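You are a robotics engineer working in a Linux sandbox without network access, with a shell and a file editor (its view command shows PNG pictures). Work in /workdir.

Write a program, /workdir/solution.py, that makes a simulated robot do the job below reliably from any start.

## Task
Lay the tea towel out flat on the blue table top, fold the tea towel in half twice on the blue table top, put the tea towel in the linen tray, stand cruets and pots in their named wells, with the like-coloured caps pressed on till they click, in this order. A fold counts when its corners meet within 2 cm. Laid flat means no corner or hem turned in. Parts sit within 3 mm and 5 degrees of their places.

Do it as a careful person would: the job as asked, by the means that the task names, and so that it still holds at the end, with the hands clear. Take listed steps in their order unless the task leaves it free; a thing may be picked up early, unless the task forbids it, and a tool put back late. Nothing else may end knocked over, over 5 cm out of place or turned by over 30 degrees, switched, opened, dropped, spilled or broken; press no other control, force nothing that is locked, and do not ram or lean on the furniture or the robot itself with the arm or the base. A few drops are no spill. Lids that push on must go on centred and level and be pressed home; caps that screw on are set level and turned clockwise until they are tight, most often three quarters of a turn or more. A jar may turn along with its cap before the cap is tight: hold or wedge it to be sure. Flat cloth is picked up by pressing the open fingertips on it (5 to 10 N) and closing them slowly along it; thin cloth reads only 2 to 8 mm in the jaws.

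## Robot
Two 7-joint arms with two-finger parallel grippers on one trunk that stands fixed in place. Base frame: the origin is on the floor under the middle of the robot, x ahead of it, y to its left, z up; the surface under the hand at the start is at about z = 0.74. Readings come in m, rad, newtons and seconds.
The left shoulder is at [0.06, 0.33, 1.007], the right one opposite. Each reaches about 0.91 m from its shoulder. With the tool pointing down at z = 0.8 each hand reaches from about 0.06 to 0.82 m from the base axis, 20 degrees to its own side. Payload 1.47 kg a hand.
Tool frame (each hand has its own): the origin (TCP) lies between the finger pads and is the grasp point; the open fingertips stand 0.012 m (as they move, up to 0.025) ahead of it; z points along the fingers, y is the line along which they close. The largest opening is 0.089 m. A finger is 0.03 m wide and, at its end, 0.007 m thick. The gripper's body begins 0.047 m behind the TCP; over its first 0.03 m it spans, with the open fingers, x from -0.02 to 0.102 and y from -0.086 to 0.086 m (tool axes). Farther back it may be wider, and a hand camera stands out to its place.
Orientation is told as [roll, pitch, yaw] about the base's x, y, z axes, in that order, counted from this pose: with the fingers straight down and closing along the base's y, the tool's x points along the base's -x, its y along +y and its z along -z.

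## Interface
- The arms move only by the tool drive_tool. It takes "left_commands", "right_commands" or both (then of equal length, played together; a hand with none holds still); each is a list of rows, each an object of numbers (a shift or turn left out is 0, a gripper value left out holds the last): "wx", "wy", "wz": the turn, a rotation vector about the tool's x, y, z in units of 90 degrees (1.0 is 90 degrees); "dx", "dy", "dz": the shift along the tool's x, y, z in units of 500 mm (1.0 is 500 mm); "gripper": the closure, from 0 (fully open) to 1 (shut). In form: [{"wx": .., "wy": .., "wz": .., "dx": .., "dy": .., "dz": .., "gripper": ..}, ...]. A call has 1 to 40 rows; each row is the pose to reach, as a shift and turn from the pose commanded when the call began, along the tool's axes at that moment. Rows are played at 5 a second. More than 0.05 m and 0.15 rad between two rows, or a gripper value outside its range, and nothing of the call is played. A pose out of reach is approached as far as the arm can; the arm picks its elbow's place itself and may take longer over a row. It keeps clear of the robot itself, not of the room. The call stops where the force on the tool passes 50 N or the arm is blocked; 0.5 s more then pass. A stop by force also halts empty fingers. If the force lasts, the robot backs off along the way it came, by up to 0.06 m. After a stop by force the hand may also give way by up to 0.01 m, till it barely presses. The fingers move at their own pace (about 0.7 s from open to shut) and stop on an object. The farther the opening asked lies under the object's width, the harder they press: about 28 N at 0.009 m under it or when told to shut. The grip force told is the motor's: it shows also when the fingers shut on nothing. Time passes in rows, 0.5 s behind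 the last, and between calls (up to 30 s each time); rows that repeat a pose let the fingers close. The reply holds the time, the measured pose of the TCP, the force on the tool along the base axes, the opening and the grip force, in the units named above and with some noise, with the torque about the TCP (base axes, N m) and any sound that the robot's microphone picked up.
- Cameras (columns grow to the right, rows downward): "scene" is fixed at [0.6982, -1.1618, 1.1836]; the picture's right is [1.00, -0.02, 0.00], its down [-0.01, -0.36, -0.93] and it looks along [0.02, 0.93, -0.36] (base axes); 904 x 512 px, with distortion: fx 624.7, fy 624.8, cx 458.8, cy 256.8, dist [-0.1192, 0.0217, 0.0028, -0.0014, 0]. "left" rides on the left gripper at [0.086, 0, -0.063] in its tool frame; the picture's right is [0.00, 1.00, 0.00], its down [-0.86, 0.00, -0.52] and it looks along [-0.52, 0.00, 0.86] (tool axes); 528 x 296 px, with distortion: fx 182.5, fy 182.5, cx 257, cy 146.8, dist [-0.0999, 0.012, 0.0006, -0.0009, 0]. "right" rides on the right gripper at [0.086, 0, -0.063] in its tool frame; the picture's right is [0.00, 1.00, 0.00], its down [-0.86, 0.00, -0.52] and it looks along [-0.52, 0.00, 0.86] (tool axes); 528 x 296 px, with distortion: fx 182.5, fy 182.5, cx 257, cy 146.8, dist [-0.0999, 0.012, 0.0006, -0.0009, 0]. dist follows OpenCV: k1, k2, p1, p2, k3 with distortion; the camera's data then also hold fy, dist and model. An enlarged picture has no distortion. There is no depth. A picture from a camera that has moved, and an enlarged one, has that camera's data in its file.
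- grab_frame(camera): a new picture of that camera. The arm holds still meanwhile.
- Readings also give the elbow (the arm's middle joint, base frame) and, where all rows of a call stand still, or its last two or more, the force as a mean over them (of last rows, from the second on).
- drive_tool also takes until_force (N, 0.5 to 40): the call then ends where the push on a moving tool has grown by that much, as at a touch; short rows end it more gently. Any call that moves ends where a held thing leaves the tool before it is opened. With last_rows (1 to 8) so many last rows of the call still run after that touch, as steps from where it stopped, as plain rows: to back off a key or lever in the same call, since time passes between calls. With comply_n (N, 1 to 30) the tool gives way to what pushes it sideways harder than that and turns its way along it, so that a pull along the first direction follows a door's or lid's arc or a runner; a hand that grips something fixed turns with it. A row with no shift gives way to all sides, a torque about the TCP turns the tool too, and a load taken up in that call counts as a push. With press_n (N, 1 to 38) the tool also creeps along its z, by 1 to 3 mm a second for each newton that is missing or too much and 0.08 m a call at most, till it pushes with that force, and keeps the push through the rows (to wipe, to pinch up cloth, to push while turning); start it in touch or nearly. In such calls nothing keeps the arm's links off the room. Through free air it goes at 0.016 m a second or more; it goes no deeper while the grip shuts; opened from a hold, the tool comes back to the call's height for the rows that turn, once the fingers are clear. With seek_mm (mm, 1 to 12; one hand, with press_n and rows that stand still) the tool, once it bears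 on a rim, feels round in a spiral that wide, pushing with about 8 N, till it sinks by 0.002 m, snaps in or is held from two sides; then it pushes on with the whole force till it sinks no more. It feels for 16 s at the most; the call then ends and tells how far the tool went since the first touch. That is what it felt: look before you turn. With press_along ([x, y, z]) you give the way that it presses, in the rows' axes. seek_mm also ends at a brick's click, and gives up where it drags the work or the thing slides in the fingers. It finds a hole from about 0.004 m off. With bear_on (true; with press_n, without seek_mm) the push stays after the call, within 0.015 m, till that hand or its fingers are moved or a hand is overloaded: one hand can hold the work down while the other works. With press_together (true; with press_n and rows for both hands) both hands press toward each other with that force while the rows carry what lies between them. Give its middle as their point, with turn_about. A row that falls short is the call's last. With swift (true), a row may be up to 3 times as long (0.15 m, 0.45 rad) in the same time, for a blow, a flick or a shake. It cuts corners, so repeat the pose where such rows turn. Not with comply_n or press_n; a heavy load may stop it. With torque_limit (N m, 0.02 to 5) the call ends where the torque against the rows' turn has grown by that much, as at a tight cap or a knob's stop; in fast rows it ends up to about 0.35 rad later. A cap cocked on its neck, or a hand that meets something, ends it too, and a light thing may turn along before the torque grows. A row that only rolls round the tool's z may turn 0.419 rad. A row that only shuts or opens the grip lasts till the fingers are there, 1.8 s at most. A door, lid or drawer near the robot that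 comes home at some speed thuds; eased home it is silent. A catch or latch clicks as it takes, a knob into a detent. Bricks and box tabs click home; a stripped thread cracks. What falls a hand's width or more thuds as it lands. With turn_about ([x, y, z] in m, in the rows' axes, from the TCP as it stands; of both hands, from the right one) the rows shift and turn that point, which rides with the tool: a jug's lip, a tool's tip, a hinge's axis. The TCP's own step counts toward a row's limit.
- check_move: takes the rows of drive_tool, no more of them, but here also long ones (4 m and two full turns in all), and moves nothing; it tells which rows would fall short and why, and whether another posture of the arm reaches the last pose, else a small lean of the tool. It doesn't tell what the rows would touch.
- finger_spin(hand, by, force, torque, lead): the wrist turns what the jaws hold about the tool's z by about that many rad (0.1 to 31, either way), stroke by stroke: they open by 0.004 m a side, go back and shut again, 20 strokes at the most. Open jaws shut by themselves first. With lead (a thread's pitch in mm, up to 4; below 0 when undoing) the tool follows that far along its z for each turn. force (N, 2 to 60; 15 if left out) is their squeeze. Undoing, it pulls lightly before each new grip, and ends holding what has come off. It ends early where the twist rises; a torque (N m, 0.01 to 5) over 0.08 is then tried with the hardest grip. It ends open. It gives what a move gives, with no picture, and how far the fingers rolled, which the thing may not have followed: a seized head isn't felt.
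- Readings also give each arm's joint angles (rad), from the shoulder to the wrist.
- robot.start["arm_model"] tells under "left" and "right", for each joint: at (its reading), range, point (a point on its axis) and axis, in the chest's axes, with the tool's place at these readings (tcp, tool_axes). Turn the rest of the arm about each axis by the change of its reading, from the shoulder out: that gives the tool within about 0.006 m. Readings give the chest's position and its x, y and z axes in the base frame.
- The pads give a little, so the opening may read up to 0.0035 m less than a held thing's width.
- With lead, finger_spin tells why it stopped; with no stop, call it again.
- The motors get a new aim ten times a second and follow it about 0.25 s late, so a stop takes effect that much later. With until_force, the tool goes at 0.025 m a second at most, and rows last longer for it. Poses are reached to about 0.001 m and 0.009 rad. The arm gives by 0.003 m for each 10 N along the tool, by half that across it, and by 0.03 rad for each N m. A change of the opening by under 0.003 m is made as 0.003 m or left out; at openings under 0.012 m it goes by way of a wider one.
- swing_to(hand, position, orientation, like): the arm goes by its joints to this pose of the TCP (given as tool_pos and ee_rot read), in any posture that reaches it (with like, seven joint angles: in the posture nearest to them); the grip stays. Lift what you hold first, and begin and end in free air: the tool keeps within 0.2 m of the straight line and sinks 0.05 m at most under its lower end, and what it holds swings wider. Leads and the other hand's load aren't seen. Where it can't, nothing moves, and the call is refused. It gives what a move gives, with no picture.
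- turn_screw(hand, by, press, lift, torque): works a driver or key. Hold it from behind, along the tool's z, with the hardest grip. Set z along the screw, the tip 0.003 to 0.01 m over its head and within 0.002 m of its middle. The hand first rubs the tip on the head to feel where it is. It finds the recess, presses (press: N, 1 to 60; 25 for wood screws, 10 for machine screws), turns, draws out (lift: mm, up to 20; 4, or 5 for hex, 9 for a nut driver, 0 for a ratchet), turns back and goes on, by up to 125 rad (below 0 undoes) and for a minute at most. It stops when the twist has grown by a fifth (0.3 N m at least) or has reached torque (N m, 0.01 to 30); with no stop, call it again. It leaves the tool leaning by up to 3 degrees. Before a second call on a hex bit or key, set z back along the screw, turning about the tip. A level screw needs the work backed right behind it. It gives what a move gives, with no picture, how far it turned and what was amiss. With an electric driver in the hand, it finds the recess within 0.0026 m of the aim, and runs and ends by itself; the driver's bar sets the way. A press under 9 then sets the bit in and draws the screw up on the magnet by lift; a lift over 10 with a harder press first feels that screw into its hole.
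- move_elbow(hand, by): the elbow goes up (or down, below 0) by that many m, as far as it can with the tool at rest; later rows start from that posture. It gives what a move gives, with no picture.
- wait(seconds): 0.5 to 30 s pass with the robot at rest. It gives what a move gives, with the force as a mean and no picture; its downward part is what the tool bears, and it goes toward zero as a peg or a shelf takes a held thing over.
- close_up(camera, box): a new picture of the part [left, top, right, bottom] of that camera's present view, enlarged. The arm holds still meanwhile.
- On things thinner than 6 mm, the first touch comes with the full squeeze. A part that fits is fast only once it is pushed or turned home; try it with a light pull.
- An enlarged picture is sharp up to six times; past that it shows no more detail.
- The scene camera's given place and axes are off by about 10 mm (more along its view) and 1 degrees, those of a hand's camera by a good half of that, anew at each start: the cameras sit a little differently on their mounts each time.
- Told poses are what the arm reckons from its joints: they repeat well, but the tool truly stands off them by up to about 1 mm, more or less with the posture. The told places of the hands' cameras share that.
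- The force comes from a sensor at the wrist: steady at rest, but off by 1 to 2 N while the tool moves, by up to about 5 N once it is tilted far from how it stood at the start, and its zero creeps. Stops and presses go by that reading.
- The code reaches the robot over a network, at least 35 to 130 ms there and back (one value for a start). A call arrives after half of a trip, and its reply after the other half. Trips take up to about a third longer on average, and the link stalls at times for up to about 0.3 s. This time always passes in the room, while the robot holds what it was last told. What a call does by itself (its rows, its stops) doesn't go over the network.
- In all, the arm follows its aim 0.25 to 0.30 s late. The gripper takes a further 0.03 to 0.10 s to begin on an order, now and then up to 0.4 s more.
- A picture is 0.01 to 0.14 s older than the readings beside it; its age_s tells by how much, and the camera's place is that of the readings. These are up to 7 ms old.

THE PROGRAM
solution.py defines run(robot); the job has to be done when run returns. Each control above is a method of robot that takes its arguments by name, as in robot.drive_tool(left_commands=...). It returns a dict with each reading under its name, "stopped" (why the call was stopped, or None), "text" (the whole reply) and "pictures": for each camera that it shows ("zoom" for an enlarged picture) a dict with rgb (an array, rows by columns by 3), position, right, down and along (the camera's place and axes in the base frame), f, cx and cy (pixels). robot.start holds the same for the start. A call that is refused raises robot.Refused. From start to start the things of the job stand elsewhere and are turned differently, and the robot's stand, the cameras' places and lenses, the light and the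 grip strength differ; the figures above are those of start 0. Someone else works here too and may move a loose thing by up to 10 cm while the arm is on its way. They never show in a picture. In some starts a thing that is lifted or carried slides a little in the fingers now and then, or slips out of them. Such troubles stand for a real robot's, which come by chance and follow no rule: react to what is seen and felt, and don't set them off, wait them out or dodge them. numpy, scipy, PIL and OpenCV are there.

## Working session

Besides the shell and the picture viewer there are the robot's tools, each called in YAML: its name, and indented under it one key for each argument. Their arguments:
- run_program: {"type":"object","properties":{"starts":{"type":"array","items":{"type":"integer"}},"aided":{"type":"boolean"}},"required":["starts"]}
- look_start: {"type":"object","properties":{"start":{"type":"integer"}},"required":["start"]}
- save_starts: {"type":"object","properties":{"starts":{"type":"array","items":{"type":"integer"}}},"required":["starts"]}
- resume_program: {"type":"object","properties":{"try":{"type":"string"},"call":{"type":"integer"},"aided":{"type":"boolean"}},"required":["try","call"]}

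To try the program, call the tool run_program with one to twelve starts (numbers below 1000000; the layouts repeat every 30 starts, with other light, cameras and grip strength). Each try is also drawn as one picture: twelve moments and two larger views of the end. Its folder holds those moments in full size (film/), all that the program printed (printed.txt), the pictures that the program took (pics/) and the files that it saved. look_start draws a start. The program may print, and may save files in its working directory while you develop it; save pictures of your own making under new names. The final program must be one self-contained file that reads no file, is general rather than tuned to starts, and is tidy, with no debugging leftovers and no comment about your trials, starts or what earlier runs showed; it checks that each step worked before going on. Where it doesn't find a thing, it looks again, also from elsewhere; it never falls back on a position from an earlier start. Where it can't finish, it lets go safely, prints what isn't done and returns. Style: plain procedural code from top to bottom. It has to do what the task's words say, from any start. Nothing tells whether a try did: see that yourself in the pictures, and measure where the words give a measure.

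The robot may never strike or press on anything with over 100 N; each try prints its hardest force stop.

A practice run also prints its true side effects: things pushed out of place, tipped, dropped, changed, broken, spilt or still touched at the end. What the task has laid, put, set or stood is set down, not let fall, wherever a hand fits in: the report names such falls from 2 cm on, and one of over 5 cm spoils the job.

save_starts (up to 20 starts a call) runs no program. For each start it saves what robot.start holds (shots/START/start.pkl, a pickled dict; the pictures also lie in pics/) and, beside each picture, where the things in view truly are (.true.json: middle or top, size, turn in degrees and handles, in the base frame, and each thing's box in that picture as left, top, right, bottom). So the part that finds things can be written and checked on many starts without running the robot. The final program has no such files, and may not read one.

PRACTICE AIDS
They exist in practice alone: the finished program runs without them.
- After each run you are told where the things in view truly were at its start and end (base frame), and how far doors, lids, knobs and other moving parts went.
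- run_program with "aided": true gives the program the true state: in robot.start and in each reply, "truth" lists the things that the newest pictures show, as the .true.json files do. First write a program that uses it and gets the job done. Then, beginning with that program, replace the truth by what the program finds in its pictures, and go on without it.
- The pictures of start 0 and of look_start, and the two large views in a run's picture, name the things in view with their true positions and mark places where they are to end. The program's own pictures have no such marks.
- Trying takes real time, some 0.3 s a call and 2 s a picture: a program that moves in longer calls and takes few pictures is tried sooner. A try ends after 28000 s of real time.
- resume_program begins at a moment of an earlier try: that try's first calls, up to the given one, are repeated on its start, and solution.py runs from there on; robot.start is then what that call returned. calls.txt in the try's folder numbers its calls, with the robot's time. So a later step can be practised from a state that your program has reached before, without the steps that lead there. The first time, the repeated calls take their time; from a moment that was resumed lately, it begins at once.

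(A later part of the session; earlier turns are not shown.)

```bash
cd /workdir && cat src/30_find.py
```

```text
# ---------------------------------------------------------------- finding things

CRUET = dict(radius=0.021, height=0.102, shoulder=0.07, grip=0.05, rims=((0.102, 0.0053), (0.102, 0.0075), (0.07, 0.021)),
             profile=((0, 0.021), (0.07, 0.021), (0.087, 0.0095), (0.102, 0.0075)))
POT = dict(radius=0.018, height=0.06, shoulder=0.05, grip=0.031, rims=((0.06, 0.012), (0.05, 0.018)),
           profile=((0, 0.018), (0.05, 0.018), (0.06, 0.012)))
CAP = dict(radius=0.0135, height=0.02, shoulder=0.02, grip=0.004, rims=((0.02, 0.0133),),
           profile=((0, 0.0135), (0.02, 0.0135)))
SHAPE = {"oil cruet": CRUET, "vinegar cruet": CRUET, "salt pot": POT, "pepper pot": POT, "green cap": CAP, "purple cap": CAP}
COLOUR = {"oil cruet": "green", "vinegar cruet": "purple", "salt pot": "cream", "pepper pot": "dark",
          "green cap": "green", "purple cap": "purple"}
TABLE_SIZE = (0.69, 1.09)
TRAY_SIZE, TRAY_HEIGHT, TRAY_FLOOR = (0.32, 0.24), 0.05, 0.005
STAND_SIZE, STAND_HEIGHT, WELL_FLOOR = (0.132, 0.14), 0.024, 0.007
WELL_COLUMN, WELL_ROWS, LABEL_ROWS = 0.033, (0.04, -0.03), (0.008, -0.059)


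def ramp(values, low, high):
    return np.clip((values - low) / (high - low), 0, 1)


def likeness(picture, colour):
    """How well each pixel fits a named colour, from 0 to 1."""
    red, blue, light = np.moveaxis(tints(picture), -1, 0)
    hue, chroma = np.degrees(np.arctan2(blue, red)), np.hypot(red, blue)
    green = ramp(chroma, 0.15, 0.3) * ramp(np.abs(hue + 100), 36, 26)
    purple = ramp(chroma, 0.14, 0.26) * ramp(np.abs(hue - 35), 45, 32)
    if colour == "dark":
        step = int(picture["f"] / 22)
        around = cv2.resize(ndimage.percentile_filter(light[::step, ::step], 65, size=13), light.shape[::-1])
        return ramp(around - light, 0.25, 0.75) * (1 - green) * (1 - purple) * ramp(red, 0.7, 0.5)
    if colour == "cream":
        checks = tidy((chroma > 0.45) & (np.abs(hue + 17) < 17), 1)
        return (ramp(chroma, 0.2, 0.3) * ramp(chroma, 0.68, 0.58) * ramp(np.abs(hue + 57), 22, 14) * ramp(light, -0.95, -0.7)
                * (1 - cv2.dilate(checks.astype(np.uint8), disc(int(picture["f"] / 18)))))
    if colour == "wood":
        return ramp(np.abs(hue + 50), 24, 16)
    if colour == "blue":
        return ramp(red - blue, 0.3, 0.18) * ramp(chroma, 0.28, 0.2) * ramp(light, -1.2, -0.9)
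    fit = green if colour == "green" else purple
    return np.maximum(fit, ndimage.binary_fill_holes(fit > 0.5))


def mean_seen(samples, enough=0.5):
    """The mean, for each row of sampled points, over the views that show enough of the row."""
    total = weight = 0
    for values, seen in samples:
        counts = seen.mean(axis=-1) >= enough
        total = total + counts * (values * seen).sum(axis=-1) / np.maximum(seen.sum(axis=-1), 1)
        weight = weight + counts
    return total / np.maximum(weight, 1)


def find_table(pictures):
    """The near right and the far left corner of the blue top."""
    views = [flatten(picture, likeness(picture, "blue"), (0.62, -0.3), 0.5, 0.003) for picture in pictures]
    labels = ndimage.label(tidy(mean_seen([(blue[..., None], seen[..., None]) for blue, seen, _ in views]) > 0.5, 5))[0]
    blue, grid = labels == 1 + np.argmax(np.bincount(labels.ravel())[1:]), views[0][2]
    fronts = np.where(blue, grid[..., 0], 9).min(axis=0)[blue.sum(axis=0) > 50]
    rights = np.where(blue, grid[..., 1], 9).min(axis=1)[blue.sum(axis=1) > 50]
    corner = np.array([np.percentile(fronts, 35), np.percentile(rights, 35)])
    return corner, corner + TABLE_SIZE


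def on_table(points, margin):
    low, high = np.array(state["table"])
    return np.all((points[..., :2] > low + margin) & (points[..., :2] < high - margin), axis=-1)


def local(points, place):
    """Points in the axes of a place, which is (centre, yaw)."""
    return (np.asarray(points)[..., :2] - place[0]) @ np.stack([heading(place[1]), heading(place[1] + 90)], axis=1)


def spot(place, along, across, height=0.0):
    return above(place[0] + along * heading(place[1]) + across * heading(place[1] + 90), height)


def clear_of(points, place, size):
    """How far points lie outside a rectangle."""
    beyond = np.abs(local(points, place)) - np.array(size) / 2
    return np.linalg.norm(np.maximum(beyond, 0), axis=-1) + np.minimum(beyond.max(axis=-1), 0)


def floor_at(place):
    """The height of what a thing at this place stands on."""
    if clear_of(place, state["tray"], TRAY_SIZE) < 0:
        return TRAY_FLOOR
    if not state["wells"] or clear_of(place, state["stand"], STAND_SIZE) > 0:
        return 0.0
    return WELL_FLOOR if min(distance(local(place, state["stand"]), well) for well in state["wells"].values()) < 0.006 else STAND_HEIGHT


def refine(score, start, reach, step):
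    """The best parameters on ever finer grids round `start`, and their score."""
    best, reach, step = np.array(start, float), np.array(reach, float), np.array(step, float)
    for _ in range(3):
        trials = best + np.array(list(itertools.product(*[np.arange(-r, r + s / 2, s) for r, s in zip(reach, step)])))
        scores = score(trials)
        best, reach, step = trials[np.argmax(scores)], step, step / 3
    return best, scores.max()


def placed(points, trials):
    """A model's points at each of many places (x, y, yaw)."""
    return np.einsum("tij,pj->tpi", about_z(trials[:, 2:]), points) + (trials * [1, 1, 0])[:, None]


def table_points(step, margin=0.0):
    low, high = state["table"]
    return np.stack(np.meshgrid(*[np.arange(a + margin, b - margin, step) for a, b in zip(low, high)]), axis=-1).reshape(-1, 2)


def tinted(pictures, images, places, height):
    """Those of the places at which, at this height, some picture shows the colour."""
    points = np.column_stack([places, np.full(len(places), TABLE_Z + height)])[None]
    return places[np.max([np.prod(sample(picture, image, points), axis=0)[0] for picture, image in zip(pictures, images)], axis=0) > 0.2]


def find_wooden(pictures, size, height, chroma, places):
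    """Where among these places a wooden rectangle of this size and depth of colour lies, or None."""
    images = [likeness(picture, "wood") * ramp(np.linalg.norm(tints(picture)[..., :2], axis=-1), chroma - 0.06, chroma + 0.06)
              for picture in pictures]
    shares = np.linspace(-1, 1, 5)
    border = np.array([(a, b) for a in shares for b in shares if max(abs(a), abs(b)) == 1])
    inner, outer = [np.array([above(point, height) for margin in margins for point in border * (np.array(size) / 2 + margin)])
                    for margins in ((-0.003, -0.01, -0.025), (0.003, 0.01, 0.025))]

    def score(trials):
        insides, outsides = [[sample(picture, image, placed(points, trials)) for picture, image in zip(pictures, images)]
                             for points in (inner, outer)]
        return mean_seen(insides, 0.7) - mean_seen(outsides)

    trials = np.array([(*place, yaw) for place in tinted(pictures, images, places, height) for yaw in range(-90, 90, 10)])
    if len(trials) == 0:
        return None
    best, fit = refine(score, trials[np.argmax(score(trials))], [0.016, 0.016, 9], [0.004, 0.004, 3])
    DEV["score"] = fit  #dev
    return (best[:2], best[2]) if fit > 0.55 else None


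def find_tray(pictures):
    return find_wooden(pictures, TRAY_SIZE, TRAY_HEIGHT, 0.5, table_points(0.015, 0.11))


def find_stand(pictures):
    places = table_points(0.01, 0.05)
    return find_wooden(pictures, STAND_SIZE, STAND_HEIGHT, 0.3, places[clear_of(places, state["tray"], TRAY_SIZE) > 0.06])


def contrast(picture, image, inner, outer):
    """How sharply the image changes between pairs of points, as a mean over each row of pairs."""
    (one, seen), (two, _) = sample(picture, image, inner), sample(picture, image, outer)
    return mean_seen([(np.sqrt(np.linalg.norm(one - two, axis=-1)), seen)], 0.2)


def fit_stand(picture, place):
    """The stand's exact place, by where its outline parts wood from table."""
    colours, camera = cv2.GaussianBlur(tints(picture)[..., :2], (0, 0), 1.0), camera_of(picture)[0]
    inner, outer = [], []
    for normal in np.array([(1, 0), (0, 1), (-1, 0), (0, -1)]):
        middle = normal * STAND_SIZE / 2
        height = 0.0 if (local(camera, place) - middle) @ normal > 0 else STAND_HEIGHT
        for share in np.linspace(-0.058, 0.058, 14):
            inner.append([*(middle + share * normal[::-1] - 0.0009 * normal), TABLE_Z + height])
            outer.append([*(middle + share * normal[::-1] + 0.0009 * normal), TABLE_Z + height])

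    best, score = refine(lambda trials: contrast(picture, colours, placed(inner, trials), placed(outer, trials)),
                         [*place[0], place[1]], [0.012, 0.012, 8], [0.0015, 0.0015, 1.6])
    return (best[:2], best[2]), score


def read_labels(picture, place):
    """Turn the stand's place till its labels lie under its wells; tell the wells apart by the length of their names."""
    light = log_colours(picture["rgb"])[..., 2]

    def lettering(turned, column, row):
        patch = [[spot(turned, column + x, row + y, STAND_HEIGHT) for x in np.arange(-0.026, 0.0261, 0.001)]
                 for y in np.arange(-0.004, 0.0041, 0.001)]
        return (sample(picture, light, np.array(patch))[0] > wood + 0.4).any(axis=0).mean()

    top, seen, grid = flatten(picture, light, place[0], 0.06, 0.002, STAND_HEIGHT)
    wood = np.percentile(top[seen & (clear_of(grid, place, STAND_SIZE) < 0)], 65)
    readings = []
    for turn in (0, 90, 180, 270):
        turned = (place[0], wrap(place[1] + turn))
        readings.append((np.array([[lettering(turned, side * WELL_COLUMN, row) for side in (-1, 1)] for row in LABEL_ROWS]), turned))
    lengths, place = max(readings, key=lambda reading: reading[0].min() + reading[0].mean())
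    if lengths.min() < 0.2:
        raise Trouble("the names on the stand cannot be read")
    wells = {}
    for row, pair, names in zip(WELL_ROWS, lengths, (("oil cruet", "vinegar cruet"), ("salt pot", "pepper pot"))):
        wells.update({name: (WELL_COLUMN * (2 * side - 1), row) for name, side in zip(names, np.argsort(pair))})
    return place, wells


def behind_others(camera, points, name):
    """Which points line up, for a camera, with a taller thing whose place is known."""
    hidden = np.zeros(points.shape[:-1], bool)
    for other, place in state["things"].items():
        shape = SHAPE[other]
        if shape["height"] > SHAPE[name]["height"]:
            for height in np.linspace(0, shape["height"], 6):
                crossing = camera + (points - camera) * (camera[2] - TABLE_Z - height) / (camera[2] - points[..., 2:])
                hidden |= np.linalg.norm(crossing[..., :2] - place, axis=-1) < shape["radius"] * (1.15 if height < 0.09 else 0.7)
    return hidden


def upright_fit(picture, image, name, places, floor):
    """For each place, how a thing standing there stands out in a likeness image, sampled over its body."""
    shape, camera = SHAPE[name], camera_of(picture)[0]
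    radius, heights = shape["radius"], floor + shape["shoulder"] * np.array([0.2, 0.5, 0.8, 1.0])
    away = (places - camera[:2]) / (np.linalg.norm(places - camera[:2], axis=1, keepdims=True) + 1e-9)

    def values(offsets):
        points = np.stack([np.column_stack([places + ahead * away + aside * away[:, ::-1] * [1, -1], np.full(len(places), TABLE_Z + z)])
                           for ahead, aside, z in offsets], axis=1)
        found, seen = sample(picture, image, points)
        return found, seen & ~behind_others(camera, points, name)

    inside, seen = values([(0, side * 0.65 * radius, z) for z in heights for side in (-1, 0, 1)]
                          + [(-0.65 * radius, 0, heights[0]), (0.65 * radius, 0, heights[-1]), (0, 0, floor + 0.9 * shape["height"])])
    wide = radius + 0.006
    outside = values([(0, side * wide, z) for z in heights[1:] for side in (-1, 1)]
                     + [(-wide, 0, floor), (wide, 0, floor + shape["height"])] * 2)[0]
    return inside - outside.mean(axis=1, keepdims=True), seen


def find_thing(pictures, name, near=(0.62, -0.2), reach=0.5, least=0.55, floor=0.0):
    """Where, within reach of a point, a thing is on the open table or, with a floor, on the stand; else None."""
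    images = [likeness(picture, COLOUR[name]) for picture in pictures]
    places = table_points(0.003, -0.01)
    beside_stand = clear_of(places, state["stand"], STAND_SIZE)
    places = places[(np.linalg.norm(places - near, axis=1) < reach) & (clear_of(places, state["tray"], TRAY_SIZE) > 0.005)
                    & (beside_stand < 0 if floor else beside_stand > 0.005)]
    places = tinted(pictures, images, places, floor + SHAPE[name]["height"] / 3) if len(places) else places
    if len(places) == 0:
        return None
    scores = mean_seen([upright_fit(picture, image, name, places, floor) for picture, image in zip(pictures, images)], 0.6)
    best = (scores > scores.max() - 0.06) & (np.linalg.norm(places - places[np.argmax(scores)], axis=1) < 0.025)
    DEV["score"] = scores.max()  #dev
    return places[best].mean(axis=0) if scores.max() > least else None


def fit_upright(picture, name, place, floor=0.0):
    """The exact place of a round thing, by its rims and its outline."""
    shape, colours = SHAPE[name], log_colours(picture["rgb"])
    facing = bearing(camera_of(picture)[0][:2] - place)
    marks = [(height, radius, angle) for height, radius in shape["rims"] for angle in range(0, 360, 10)]
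    marks += [(height, shape["radius"], facing + angle) for height in np.linspace(0.4, 1, 8) * shape["shoulder"] for angle in (-85, 85)]
    marks += [(0, shape["radius"], facing + angle) for angle in range(-80, 81, 10) if floor == 0]
    inner, outer = [np.array([above((radius + offset) * heading(angle), floor + height) for height, radius, angle in marks])
                    for offset in (-0.0007, 0.0007)]

    def score(trials):
        shifts = np.column_stack([trials, np.zeros(len(trials))])[:, None]
        return contrast(picture, colours, inner + shifts, outer + shifts)

    return refine(score, place, [0.0099, 0.0099], [0.0009, 0.0009])[0]


def covered(picture, image, name, place, top):
    """The values of an image that a thing covers, with its middle over this place and its top end pointing this way."""
    shape = SHAPE[name]
    middle = above(place, floor_at(place) + (shape["height"] / 2 if top[2] else shape["radius"]))
    circle = CIRCLE @ np.linalg.svd([top])[2][1:]
    rings = project(picture, np.array([middle + (along - shape["height"] / 2) * top + radius * circle
                                       for along, radius in shape["profile"]])).round().astype(np.int32)
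    mask = np.zeros(image.shape, np.uint8)
    for pair in zip(rings, rings[1:]):
        cv2.fillConvexPoly(mask, cv2.convexHull(np.vstack(pair)), 1)
    return image[mask > 0]


def fit_resting(picture, name, near):
    """The place of a thing that may stand, lie or be upside down, and the way its top end points; None if nothing fits."""
    image, shape = likeness(picture, COLOUR[name]), SHAPE[name]

    def top_of(trial):
        return np.append(heading(trial[2]), 0) if len(trial) == 3 else UP

    def score(trials):
        return np.array([(covered(picture, image, name, trial[:2], top_of(trial)) - 0.5).sum() for trial in trials])

    reach = shape["height"] / 2
    fits = [refine(score, near, [0.012, 0.012], [0.004, 0.004]), refine(score, [*near, 0], [reach, reach, 180], [reach / 3, reach / 3, 30])]
    fits.append(refine(score, fits[1][0] + [0, 0, 180], [0.012, 0.012, 8], [0.004, 0.004, 4]))
    best = max(fits, key=lambda fit: fit[1] * (1.03 if len(fit[0]) == 2 else 1))[0]
    place, top = best[:2], top_of(best)
    values = covered(picture, image, name, place, top)
    rim, hollow = [sample(picture, log_colours(picture["rgb"])[..., 2], ring(place, radius, floor_at(place) + CAP["height"]))[0]
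                   for radius in (0.011, 0.006)]
    DEV["rest"] = round(fits[1][1] / fits[0][1], 2), round(fits[2][1] / fits[0][1], 2), round(values.mean(), 2), round(float(np.median(rim) - np.percentile(hollow, 30)), 2)  #dev
    if values.sum() <= values.size / 2:
        return None
    return place, -top if shape is CAP and top[2] and np.median(rim) - np.percentile(hollow, 30) > 0.25 else top
```

```bash
cd /workdir && cat src/50_items.py
```

```text
# ---------------------------------------------------------------- cruets, pots and caps: planning

CAP_SEAT = 0.09
CRUET_OF = {"green cap": "oil cruet", "purple cap": "vinegar cruet"}


def hand_points(gap):
    """Points on the fingers, the gripper's body and its camera, in the tool's axes."""
    fingers = [(x, side * (gap / 2 + out), z) for z, thick in ((0.025, 0.007), (0.005, 0.012), (-0.015, 0.02), (-0.035, 0.035))
               for out in (0, thick) for x in (-0.015, 0, 0.015) for side in (-1, 1)]
    body = [(x, y, z) for x, z in ((-0.02, -0.047), (0.02, -0.047), (-0.038, -0.08), (-0.045, -0.13))
            for y in np.linspace(-0.075, 0.075, 7)]
    camera = [(x, y, -0.047) for x in (0.05, 0.075, 0.102) for y in (-0.025, 0, 0.025)]
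    return np.array(fingers + body + camera)


def room_for(points, skipped):
    """How far points stay from the stand, the tray, a heaped towel and the small things that are not skipped."""
    heights = points[:, 2] - TABLE_Z
    gaps = [np.maximum(clear_of(points, state[kind], size), heights - height)
            for kind, size, height in (("stand", STAND_SIZE, STAND_HEIGHT - 0.006), ("tray", TRAY_SIZE, TRAY_HEIGHT))]
    if len(state["heap"]):
        gaps.append(np.maximum(np.linalg.norm(points[:, None, :2] - state["heap"], axis=-1).min(axis=1), heights - 0.03) + 0.003)
    for name, place in state["things"].items():
        shape, apart = SHAPE[name], np.linalg.norm(points[:, :2] - place, axis=1)
        if name not in skipped:
            gaps += [np.maximum(apart - shape["radius"], heights - shape["shoulder"] - 0.01),
                     np.maximum(apart - CAP["radius"], heights - shape["height"] - 0.009)]
    return float(np.min(gaps))


def grasp_pose(name, foot, azimuth, tilt):
    """The pose in which the hand holds a thing whose foot is at this point."""
    axes, angle = attitude(azimuth, tilt), math.radians(tilt)
    height = SHAPE[name]["grip"] + 0.01 * math.cos(angle) + 0.015 * math.sin(angle)
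    return foot + [0, 0, height] - (FINGERTIP - 0.01) * axes[:, 2], axes


def foot_of(name):
    return above(state["things"][name], floor_at(state["things"][name]))


def open_gap(name):
    return 2 * SHAPE[name]["radius"] + 0.016


def plan_move(name, goal):
    """The lean with which to move a thing, and the azimuths at which to take it and to set it down."""
    points = hand_points(open_gap(name))

    def best_side(foot, tilt):
        options = [(-1.0, 0)]
        for azimuth in range(-120, 121, 15):
            pose = grasp_pose(name, foot, azimuth, tilt)
            if not (too_far("right", raised(pose, max(0.04, TABLE_Z + 0.15 - pose[0][2])), 0.625) or too_near("right", pose)):
                room = min(room_for(pose[0] + points @ pose[1].T, [name]), 0.01)
                options.append((room - 1e-5 * abs(azimuth - outward("right", foot)), azimuth))
        return max(options)

    plans = [(tilt, best_side(foot_of(name), tilt), best_side(goal, tilt)) for tilt in range(0, 51, 5)]
    tilt, taking, setting = max(plans, key=lambda plan: min(plan[1][0], plan[2][0]) - 5e-5 * plan[0])
    print("PLAN", name, tilt, np.round(taking[0] * 1000), taking[1], np.round(setting[0] * 1000), setting[1])  #dev
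    if min(taking[0], setting[0]) < -0.006:
        raise Trouble(f"there is no room to move the {name}")
    return tilt, taking[1], setting[1]


def carrying_way(name, start, end, radius):
    """Poses that take a held thing from over one pose to over another, no higher than what lies between asks."""
    foot = ring(state["things"][name], radius + 0.004, floor_at(state["things"][name]))
    points = np.vstack([hand_points(2 * SHAPE[name]["radius"]), (foot - start[0]) @ start[1]])
    for lift in np.arange(0.02, 0.15, 0.01):
        way = [raised(pose, max(start[0][2] + lift, end[0][2] + 0.035) - pose[0][2]) for pose in (start, end)]
        poses = [between(*way, share) for share in np.linspace(0, 1, 30)]
        if room_for(np.vstack([position + points @ axes.T for position, axes in poses]), [name]) > 0.014:
            break
    return way


def clear_spot(name, reach):
    """The place, this far from the shoulder, at which the leaning hand has most room."""
    places = table_points(0.02, 0.08)
    places = places[(np.abs(np.linalg.norm(places - SHOULDER["right"][:2], axis=1) - reach) < 0.02) & (places[:, 1] < 0.05)]
    return max(places, key=lambda place: room_for(np.array([above(place + along * heading(outward("right", place)), 0)
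                                                            for along in np.arange(-0.15, 0.16, 0.05)]), [name]))


# ---------------------------------------------------------------- cruets, pots and caps: handling

def holds(name):
    return abs(gap_of("right") - 2 * SHAPE[name]["radius"] + 0.001) < 0.005


def height_over(pose):
    return pose_of("right")[0][2] - pose[0][2]


def relocate(name):
    """Search the table, and then the stand, for a thing that is no longer where it was."""
    try:
        return search("right", name, lambda views: find_thing(views, name, least=0.45), [snapshot("right")])
    except Trouble:
        fly({"right": view_pose("right", state["stand"][0] - [0.1, 0], 0.3)})
        return search("right", name, lambda views: find_thing(views, name, floor=STAND_HEIGHT), [snapshot("right")])


def examine(name):
    """Look at a thing from overhead, searching for it if need be; gives the way its top end points."""
    for _ in range(3):
        place = state["things"][name]
        fly({"right": view_pose("right", place, 0.27)}, gap=FULL_GAP)
        picture = enlargement("right", ring(place, 0.13))
        DEV.setdefault("shots", []).append(dict(picture, tag="exam " + name, truth=DEV.get("truth"), state={k: state[k] for k in ("mount", "blue", "table", "tray", "stand", "wells")}, things=dict(state["things"])))  #dev
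        rough = find_thing([picture], name, place, 0.06, 0.4, floor_at(place))
        found = None if rough is None else fit_resting(picture, name, rough)
        print("EXAM", name, found, DEV.get("score"), DEV.get("rest"), found and miss(name, found[0]))  #dev
        if found:
            state["things"][name] = found[0]
            return found[1]
        state["things"][name] = relocate(name)
    raise Trouble(f"the {name} is not to be seen")


def grasp(name, pose, clearance):
    """Sink round a thing from this far above the pose that holds it, and close the jaws."""
    travel({"right": [raised(pose, clearance)]}, gap=open_gap(name))
    if travel({"right": [pose]}, step=0.005, until_force=5):
        raise Trouble(f"the fingers met something on their way round the {name}")
    play({"right": [(pose, 2 * SHAPE[name]["radius"] + 0.004)] * 2})
    set_gap(["right"], 2 * SHAPE[name]["radius"] - 0.01)
    if not holds(name):
        raise Trouble(f"the {name} is not in the fingers")
    state["taken"] = pose


def bring(name, end, radius):
    """Carry the held thing, which is this wide round its middle, to just over the pose that sets it down."""
    way = carrying_way(name, pose_of("right"), end, radius)
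    for poses, step in ((way[:1], 0.012), (way[1:] + [raised(end, 0.034)], 0.035)):
        travel({"right": poses}, step=step)
        if not holds(name):
            raise Slipped(f"the {name} has slipped out of the fingers")


def fetch(name, goal):
    """Pick up a standing thing and bring it over its goal; gives the pose that sets it down there."""
    tilt, taking, setting = plan_move(name, goal)
    fly({"right": raised(grasp_pose(name, foot_of(name), taking, tilt), 0.08)}, gap=open_gap(name))
    place = measure(close_view("right", name), name)
    print("SEEN", name, None if place is None else miss(name, place))  #dev
    if place is None or distance(place, state["things"][name]) > 0.01:
        raise Trouble(f"the {name} has moved")
    state["things"][name] = place
    grasp(name, grasp_pose(name, foot_of(name), taking, tilt), SHAPE[name]["height"] - SHAPE[name]["grip"] + 0.01)
    end = grasp_pose(name, goal, setting, tilt)
    bring(name, end, SHAPE[name]["radius"])
    return end


def lower_till_touch(pose):
    """Sink gently to a little under a pose; true if the hand met something."""
    return travel({"right": [raised(pose, height_over(pose)), raised(pose, -0.006)]}, step=0.0022, until_force=4)


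def press_down(force, **options):
    """Push straight down with a force and ease off again; true if a click was heard."""
    pose, heard = pose_of("right"), ""
    for push in (dict(options, press_n=force), {"press_n": 2}):
        heard += str(play({"right": [(pose_of("right"), None)] * 10}, press_along=(-pose[1][2]).tolist(), **push).get("heard"))
    print("PRESS", force, options, heard, (pose_of("right")[0] - pose[0]) * 1000)  #dev
    return "snap" in heard or "click" in heard


def release(name, place):
    play({"right": [(raised(pose_of("right"), 0.001), open_gap(name) - 0.006)] * 4})
    state["things"][name], state["taken"] = place[:2], None
    travel({"right": [raised(pose_of("right"), SHAPE[name]["height"] - SHAPE[name]["grip"] + 0.015)]}, step=0.03)


def move_on_table(name, place):
    lower_till_touch(fetch(name, above(place, 0)))
    release(name, place)


def take_back(name):
    """Set a thing that is still in the fingers down where it was taken, and lift the hand clear."""
    start, state["taken"] = state["taken"], None
    if start and gap_of("right") > 2 * SHAPE[name]["radius"] - 0.009:
        travel({"right": carrying_way(name, start, pose_of("right"), SHAPE[name]["radius"])[::-1]}, step=0.025)
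        lower_till_touch(start)
    set_gap(["right"], open_gap(name))
    rest("right")


def toppled_grip(name, place, top, axes):
    """The pose with these axes that holds the body of a thing that lies, or stands either way up, at this place."""
    shape = SHAPE[name]
    point = above(place, floor_at(place) + (shape["height"] / 2 if top[2] else shape["radius"])) - 0.008 * (shape is CRUET) * top
    return point - (FINGERTIP + 0.0125 - shape["radius"]) * axes[:, 2], axes


def shift_toppled(name, top, goal):
    """Take a thing that is not upright to another place as it is, and turn its top end outward as far as the wrist allows."""
    place, straight = state["things"][name], outward("right", goal)
    azimuth = straight if top[2] else bearing(top)
    if abs(wrap(azimuth - straight)) > (90 if SHAPE[name] is CAP else 125):
        azimuth, straight = wrap(azimuth + 180), straight - 110 * (SHAPE[name] is not CAP)
    start = toppled_grip(name, place, top, tip_pose("right", above(place, SAFE_HEIGHT), azimuth)[1])
    points = start[0] + hand_points(open_gap(name)) @ start[1].T
    lift = max(0.0, TABLE_Z + 0.002 - points[:, 2].min())
    shifts = [share * SHAPE[name]["height"] * top * [1, 1, 0] + lift * UP for share in (0, -0.12, 0.12, -0.24)]
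    start = start[0] + max(shifts, key=lambda shift: min(room_for(points + shift, [name]), 0.003)), start[1]
    turn = about_z(straight - azimuth)
    end = above(goal, 0) + turn @ (start[0] - foot_of(name)), turn @ start[1]
    fly({"right": raised(start, 0.06)}, gap=open_gap(name))
    grasp(name, start, 0.04)
    bring(name, end, SHAPE[name]["height"] / 2)
    lower_till_touch(end)
    release(name, goal)


def tip_over(name, top):
    """Give a thing a quarter turn that raises the end which points outward and turns its foot outward."""
    place = state["things"][name]
    azimuth = outward("right", place) + (0 if top[2] else wrap(bearing(top) - outward("right", place), 180))
    goal = place + 0.06 * heading(azimuth)
    start = toppled_grip(name, place, top, attitude(azimuth, -28))
    end = toppled_grip(name, goal, np.append(heading(azimuth), 0) if top[2] else UP, attitude(azimuth, 59))
    fly({"right": raised(start, 0.06)}, gap=open_gap(name))
    grasp(name, start, 0.04)
    bring(name, end, SHAPE[name]["radius"])
    lower_till_touch(end)
    release(name, goal)
    travel({"right": [tip_pose("right", above(place, 0.17), azimuth)]})
    rest("right")


def set_upright(name, top):
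    """Take the next step toward standing a toppled thing up again."""
    place, spot_with_room = state["things"][name], clear_spot(name, 0.52)
    askew = not top[2] and abs(wrap(bearing(top) - outward("right", place), 180 if SHAPE[name] is CAP else 360)) > 25
    if askew or distance(place, spot_with_room) > 0.035:
        shift_toppled(name, top, spot_with_room)
    else:
        tip_over(name, top)


def persist(name, step):
    """Look at a thing and do a step with it, again and again till the step tells that it has worked."""
    for _ in range(16):
        top = examine(name)
        try:
            if step(name, top):
                return
        except Trouble as trouble:
            print(f"Trying again: {trouble}.")
            report("retry"); peek(state["things"][name], 130)  #dev
            take_back(name)
    raise Trouble(f"the {name} could not be put in its place")


# ---------------------------------------------------------------- filling the stand

def seat(name):
    """Where the foot of a thing belongs."""
    return spot(state["stand"], *state["wells"][CRUET_OF.get(name, name)], WELL_FLOOR + CAP_SEAT * (name in CRUET_OF))


def locate_stand():
    """Measure the stand from above and read which well is which."""
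    for _ in range(4):
        centre = state["stand"][0]
        fly({"right": view_pose("right", centre, 0.28)}, gap=FULL_GAP)
        picture = enlargement("right", ring(centre, 0.125, STAND_HEIGHT))
        DEV.setdefault("shots", []).append(dict(picture, tag="stand", truth=DEV.get("truth"), mount=state["mount"], blue=state["blue"]))  #dev
        rough = state["stand"] if state["wells"] else find_stand([picture])
        if rough is not None:
            if not state["wells"]:
                rough, state["wells"] = read_labels(picture, fit_stand(picture, rough)[0])
            place, sharpness = fit_stand(picture, rough)
            print("STAND", miss("wooden cruet stand", place[0]), round(sharpness, 2), round(place[1], 1))  #dev
            if sharpness > 0.25:
                state["stand"] = place
                state["things"].update({name: seat(name)[:2] for name in state["done"] if name in SHAPE})
                return
        state["wells"] = None
        state["stand"] = search("right", "cruet stand", find_stand, [snapshot("right")])
    raise Trouble("the cruet stand could not be measured")


def work_in(name, end):
    """Lower a held thing into its seat, letting the hand give way to the rim; true if it sinks all the way."""
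    if not lower_till_touch(end):
        raise Trouble(f"the seat of the {name} is not where it was")
    print("TOUCH", name, round(height_over(end) * 1000, 1))  #dev
    for options in ({"comply_n": 1}, {"comply_n": 1}, {"seek_mm": 6}):
        if height_over(end) > 0.005:
            press_down(8, **options)
    return height_over(end) <= 0.005


def press_top(name, force):
    """Press on a thing in its seat with the shut fingertips; true if its top is then as low as it should be."""
    top = seat(name) + SHAPE[name]["height"] * UP
    position, axes = tip_pose("right", top, outward("right", top), level=True)
    pose = position + 0.015 * axes[:, 0] * (axes[2, 0] > 0.04), axes
    fly({"right": raised(pose, 0.03)}, gap=0.0)
    touched = lower_till_touch(pose)
    print("TOP", name, touched, round(height_over(pose) * 1000, 1))  #dev
    clicked = touched and height_over(pose) < 0.012 and press_down(force)
    low = touched and height_over(pose) < 0.003
    print("TOP", name, clicked, round(height_over(pose) * 1000, 1))  #dev
    travel({"right": [raised(pose, 0.04)]}, step=0.02)
    return clicked or low


def stand_in_well(name, goal):
    if distance(state["things"][name], goal) < 0.006 and press_top(name, 4):
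        return True
    sunk = work_in(name, fetch(name, goal))
    release(name, goal)
    if DEV.get("top"): print("CHECK", press_top(name, 4))  #dev
    return sunk or press_top(name, 4)


def put_cap_on(name, goal):
    origin = state["things"][name]
    on_neck = work_in(name, fetch(name, goal))
    clicked = press_down(22)
    if not (on_neck or clicked):
        raise Trouble(f"the {name} does not go on")
    release(name, goal)
    if DEV.get("top"): print("CHECK", press_top(name, 34))  #dev
    if not (clicked or press_top(name, 34)):
        state["things"][name] = origin
        raise Trouble(f"the {name} has not clicked home")
    return True


def put_in_place(name, top):
    """Take a thing to its seat, or a step toward that: upright first, and farther out where the hand has to lean far."""
    if top[2] < 1:
        return set_upright(name, top)
    locate_stand()
    goal, reach = seat(name), distance(state["things"][name], SHOULDER["right"])
    if reach < 0.6 and plan_move(name, goal)[0] > 5 + 40 * reach:
        return move_on_table(name, clear_spot(name, 0.66))
    return put_cap_on(name, goal) if name in CRUET_OF else stand_in_well(name, goal)


def fill_stand():
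    """Stand the pots and cruets in their wells, the farther one of each pair first, and cap the cruets."""
    rest("left")
    locate_stand()
    for pair in (("salt pot", "pepper pot"), ("oil cruet", "vinegar cruet"), CRUET_OF):
        for name in sorted(pair, key=lambda name: -distance(seat(name), SHOULDER["right"])):
            persist(name, put_in_place)
            state["done"].append(name)
            report(name)  #dev


# ---------------------------------------------------------------- making room for the towel

def plan_bay():
    """The place, between tray and stand, in which the towel is to be spread."""
    others = [rectangle(state[kind][0], size, state[kind][1]) for kind, size in (("tray", TRAY_SIZE), ("stand", STAND_SIZE))]

    def merit(place):
        outline = rectangle(place[0] + TOWEL_LENGTH / 2 * heading(place[1]), (TOWEL_LENGTH, TOWEL_WIDTH), place[1])
        room = [separation(outline, other) for other in others]
        reach = max(distance(outline[3], SHOULDER["left"]), distance(outline[2], SHOULDER["right"]))
        return min(*room, 0.04) + 0.1 * min(*room, 0.08) - 0.001 * abs(place[1]) - 0.02 * abs(place[0][1]) - max(0.0, reach - 0.88)

    front = max(state["table"][0][0] + 0.025, 0.31)
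    state["bay"] = max(((np.array([front + TOWEL_WIDTH / 2 * abs(heading(yaw)[1]), y]), yaw)
                        for yaw in range(-16, 17, 4) for y in np.arange(-0.2, 0.2, 0.01)), key=merit)


def out_of_the_way(name, places):
    """By how much a thing standing at these places would be out of the way of the work on the towel."""
    margin = {0.02: 0.06, 0.06: 0.085, 0.102: 0.16}[SHAPE[name]["height"]]
    room = clear_of(places, (bay(0.2, 0)[:2], state["bay"][1]), (0.7, TOWEL_WIDTH))
    return np.minimum(room, np.linalg.norm(places[:, None] - state["heap"], axis=-1).min(axis=1) + 0.02) - margin


def park(name, top):
    """Move a thing that is in the towel's way over to the right."""
    here = state["things"][name]
    if out_of_the_way(name, here[None])[0] > -0.01:
        return True
    places = table_points(0.01, 0.04 if top[2] else 0.07)
    reach = np.linalg.norm(places - SHOULDER["right"][:2], axis=1)
    places = places[(reach > 0.3) & (reach < 0.72) & (places[:, 1] < bay(0.2, 0)[1])]
    apart = np.min([np.linalg.norm(places - place, axis=1) - 0.07 for other, place in state["things"].items() if other != name]
                   + [clear_of(places, state["stand"], STAND_SIZE) - 0.055], axis=0) - 0.03 * (not top[2])
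    merit = 2 * np.minimum(apart, 0) + np.minimum(out_of_the_way(name, places), 0) + 0.1 * np.minimum(apart, 0.03)
    goal = places[np.argmax(merit - 0.02 * np.linalg.norm(places - here, axis=1))]
    if top[2] < 1:
        shift_toppled(name, top, goal)
    else:
        move_on_table(name, goal)
    return True


def make_room():
    for name in sorted(SHAPE, key=lambda name: (-SHAPE[name]["height"], state["things"][name][1])):
        if out_of_the_way(name, state["things"][name][None])[0] < -0.01:
            persist(name, park)
```

```bash
cd /workdir; ls t/ dev/; cat t/kin4.py
```

```text
dev/:
40_cloth_old.py
45_fold_048.py
45_fold_053.py
45_fold_pinch2.py
85_fold_S.py
85_fold_hem.py
85_fold_last.py
85_fold_mid.py
85_fold_old.py
90_exp_flat.py
90_exp_items.py
base.py
cl.py
e1.py
e2.py
e3.py
e4.py
e5.py
e6.py
r036
r037
sift_cal.py
src056

t/:
cal1.py
cal2.py
cal3.py
cal4.py
cal5.py
col1.py
cs.py
dls.py
dls2.py
droop.py
f2.py
f2e.py
f3.py
f4.py
f5.py
f6.py
fake.py
farc.py
find1.py
find2.py
flatc.py
fr2.py
front.py
geo1.py
geo2.py
hang.py
hang2.py
hang3.py
heapc.py
ik.py
j6.py
kin.py
kin2.py
kin3.py
kin4.py
lay.py
lays.py
ld.py
mid.py
mounts.pkl
null.py
os.py
pat1.py
plan1.py
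rest.py
rest2.py
room2.py
s18.py
st1.py
surv.py
swing.py
tips.py
trayc.py
import sys; sys.path.insert(0,'/workdir/t')
from kin3 import *
across=int(sys.argv[1])
for s in map(int,sys.argv[2:]):
    m,S,f,th=setup(s); m.DEV.update(truth=[dict(name='tea towel',own_corners=np.zeros((4,3)),lies_open=0)],n=0); S['blue']=0; S['wells']=None
    m.towel=lambda:m.DEV['truth'][0]; m.enlargement=lambda *a:{}; m.snapshot=lambda *a:{}; m.find_tray=lambda *a:None
    heap=poly(np.array(th['tea towel']['corners'])[:,:2]); B=lambda L:poly(np.array([m.bay(*p)[:2] for p in L]))
    rect=lambda a,b,w:B([(a,w/2),(a,-w/2),(b,-w/2),(b,w/2)])
    m.measure_front=lambda *a:0; m.mismatch=lambda:0; m.DEV['shots']=[]
    S['things']={k:v for k,v in S['things'].items() if m.out_of_the_way(k,v[None])[0]>-.01} if S.update(heap=heap) is None else 0; S['heap']=[]
    last={}; dr=m.drag; LOG=[]
    def drag(ways):
        A=np.array([w[0][0][:2] for w in ways.values()]); Z=np.array([w[-1][0][:2] for w in ways.values()])
        t=m.bearing(Z[0]-Z[-1])-m.bearing(A[0]-A[-1]) if len(A)==2 else 0
        last['o']=(last['o']-A.mean(0))@m.about_z(t)[:2,:2].T+Z.mean(0); LOG.append(np.round(last['o'].mean(0)*100).astype(int).tolist()); dr(ways)
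    m.drag=drag; m.towel_outline=lambda *a:last['o']
    try:
        last['o']=rect(0,.237,.313); o=m.look_down_on(m.bay(.24,0),.33); o=m.look_down_on(m.bay(.14,0),.26)
        sides={h:m.SIDE[h]*m.HEM_SPAN/2 for h in m.HANDS}
        quad=m.pull_over_edge(m.give_quarter_turn(o,1),sides); m.fold_by_hem(quad)
        last['o']=poly(m.rectangle(quad.mean(0)+[.079,0],(.159,.238),0)); o=m.look_down_on(quad.mean(0)+[.07,0],.22)
        if across: m.put_in_tray(m.pull_over_edge(o,sides),0,1)
        else:
            o=m.give_quarter_turn(o,-1); m.rest('right'); m.put_in_tray(m.pull_over_edge(o,{'left':-.015}),-.022,0)
        LOG.append(np.degrees(f.q['left']).round().astype(int).tolist())
    except m.Trouble as e: LOG.append(str(e))
    print(s,round(S['table'][0][0],2),LOG,f.notes,flush=True)
```

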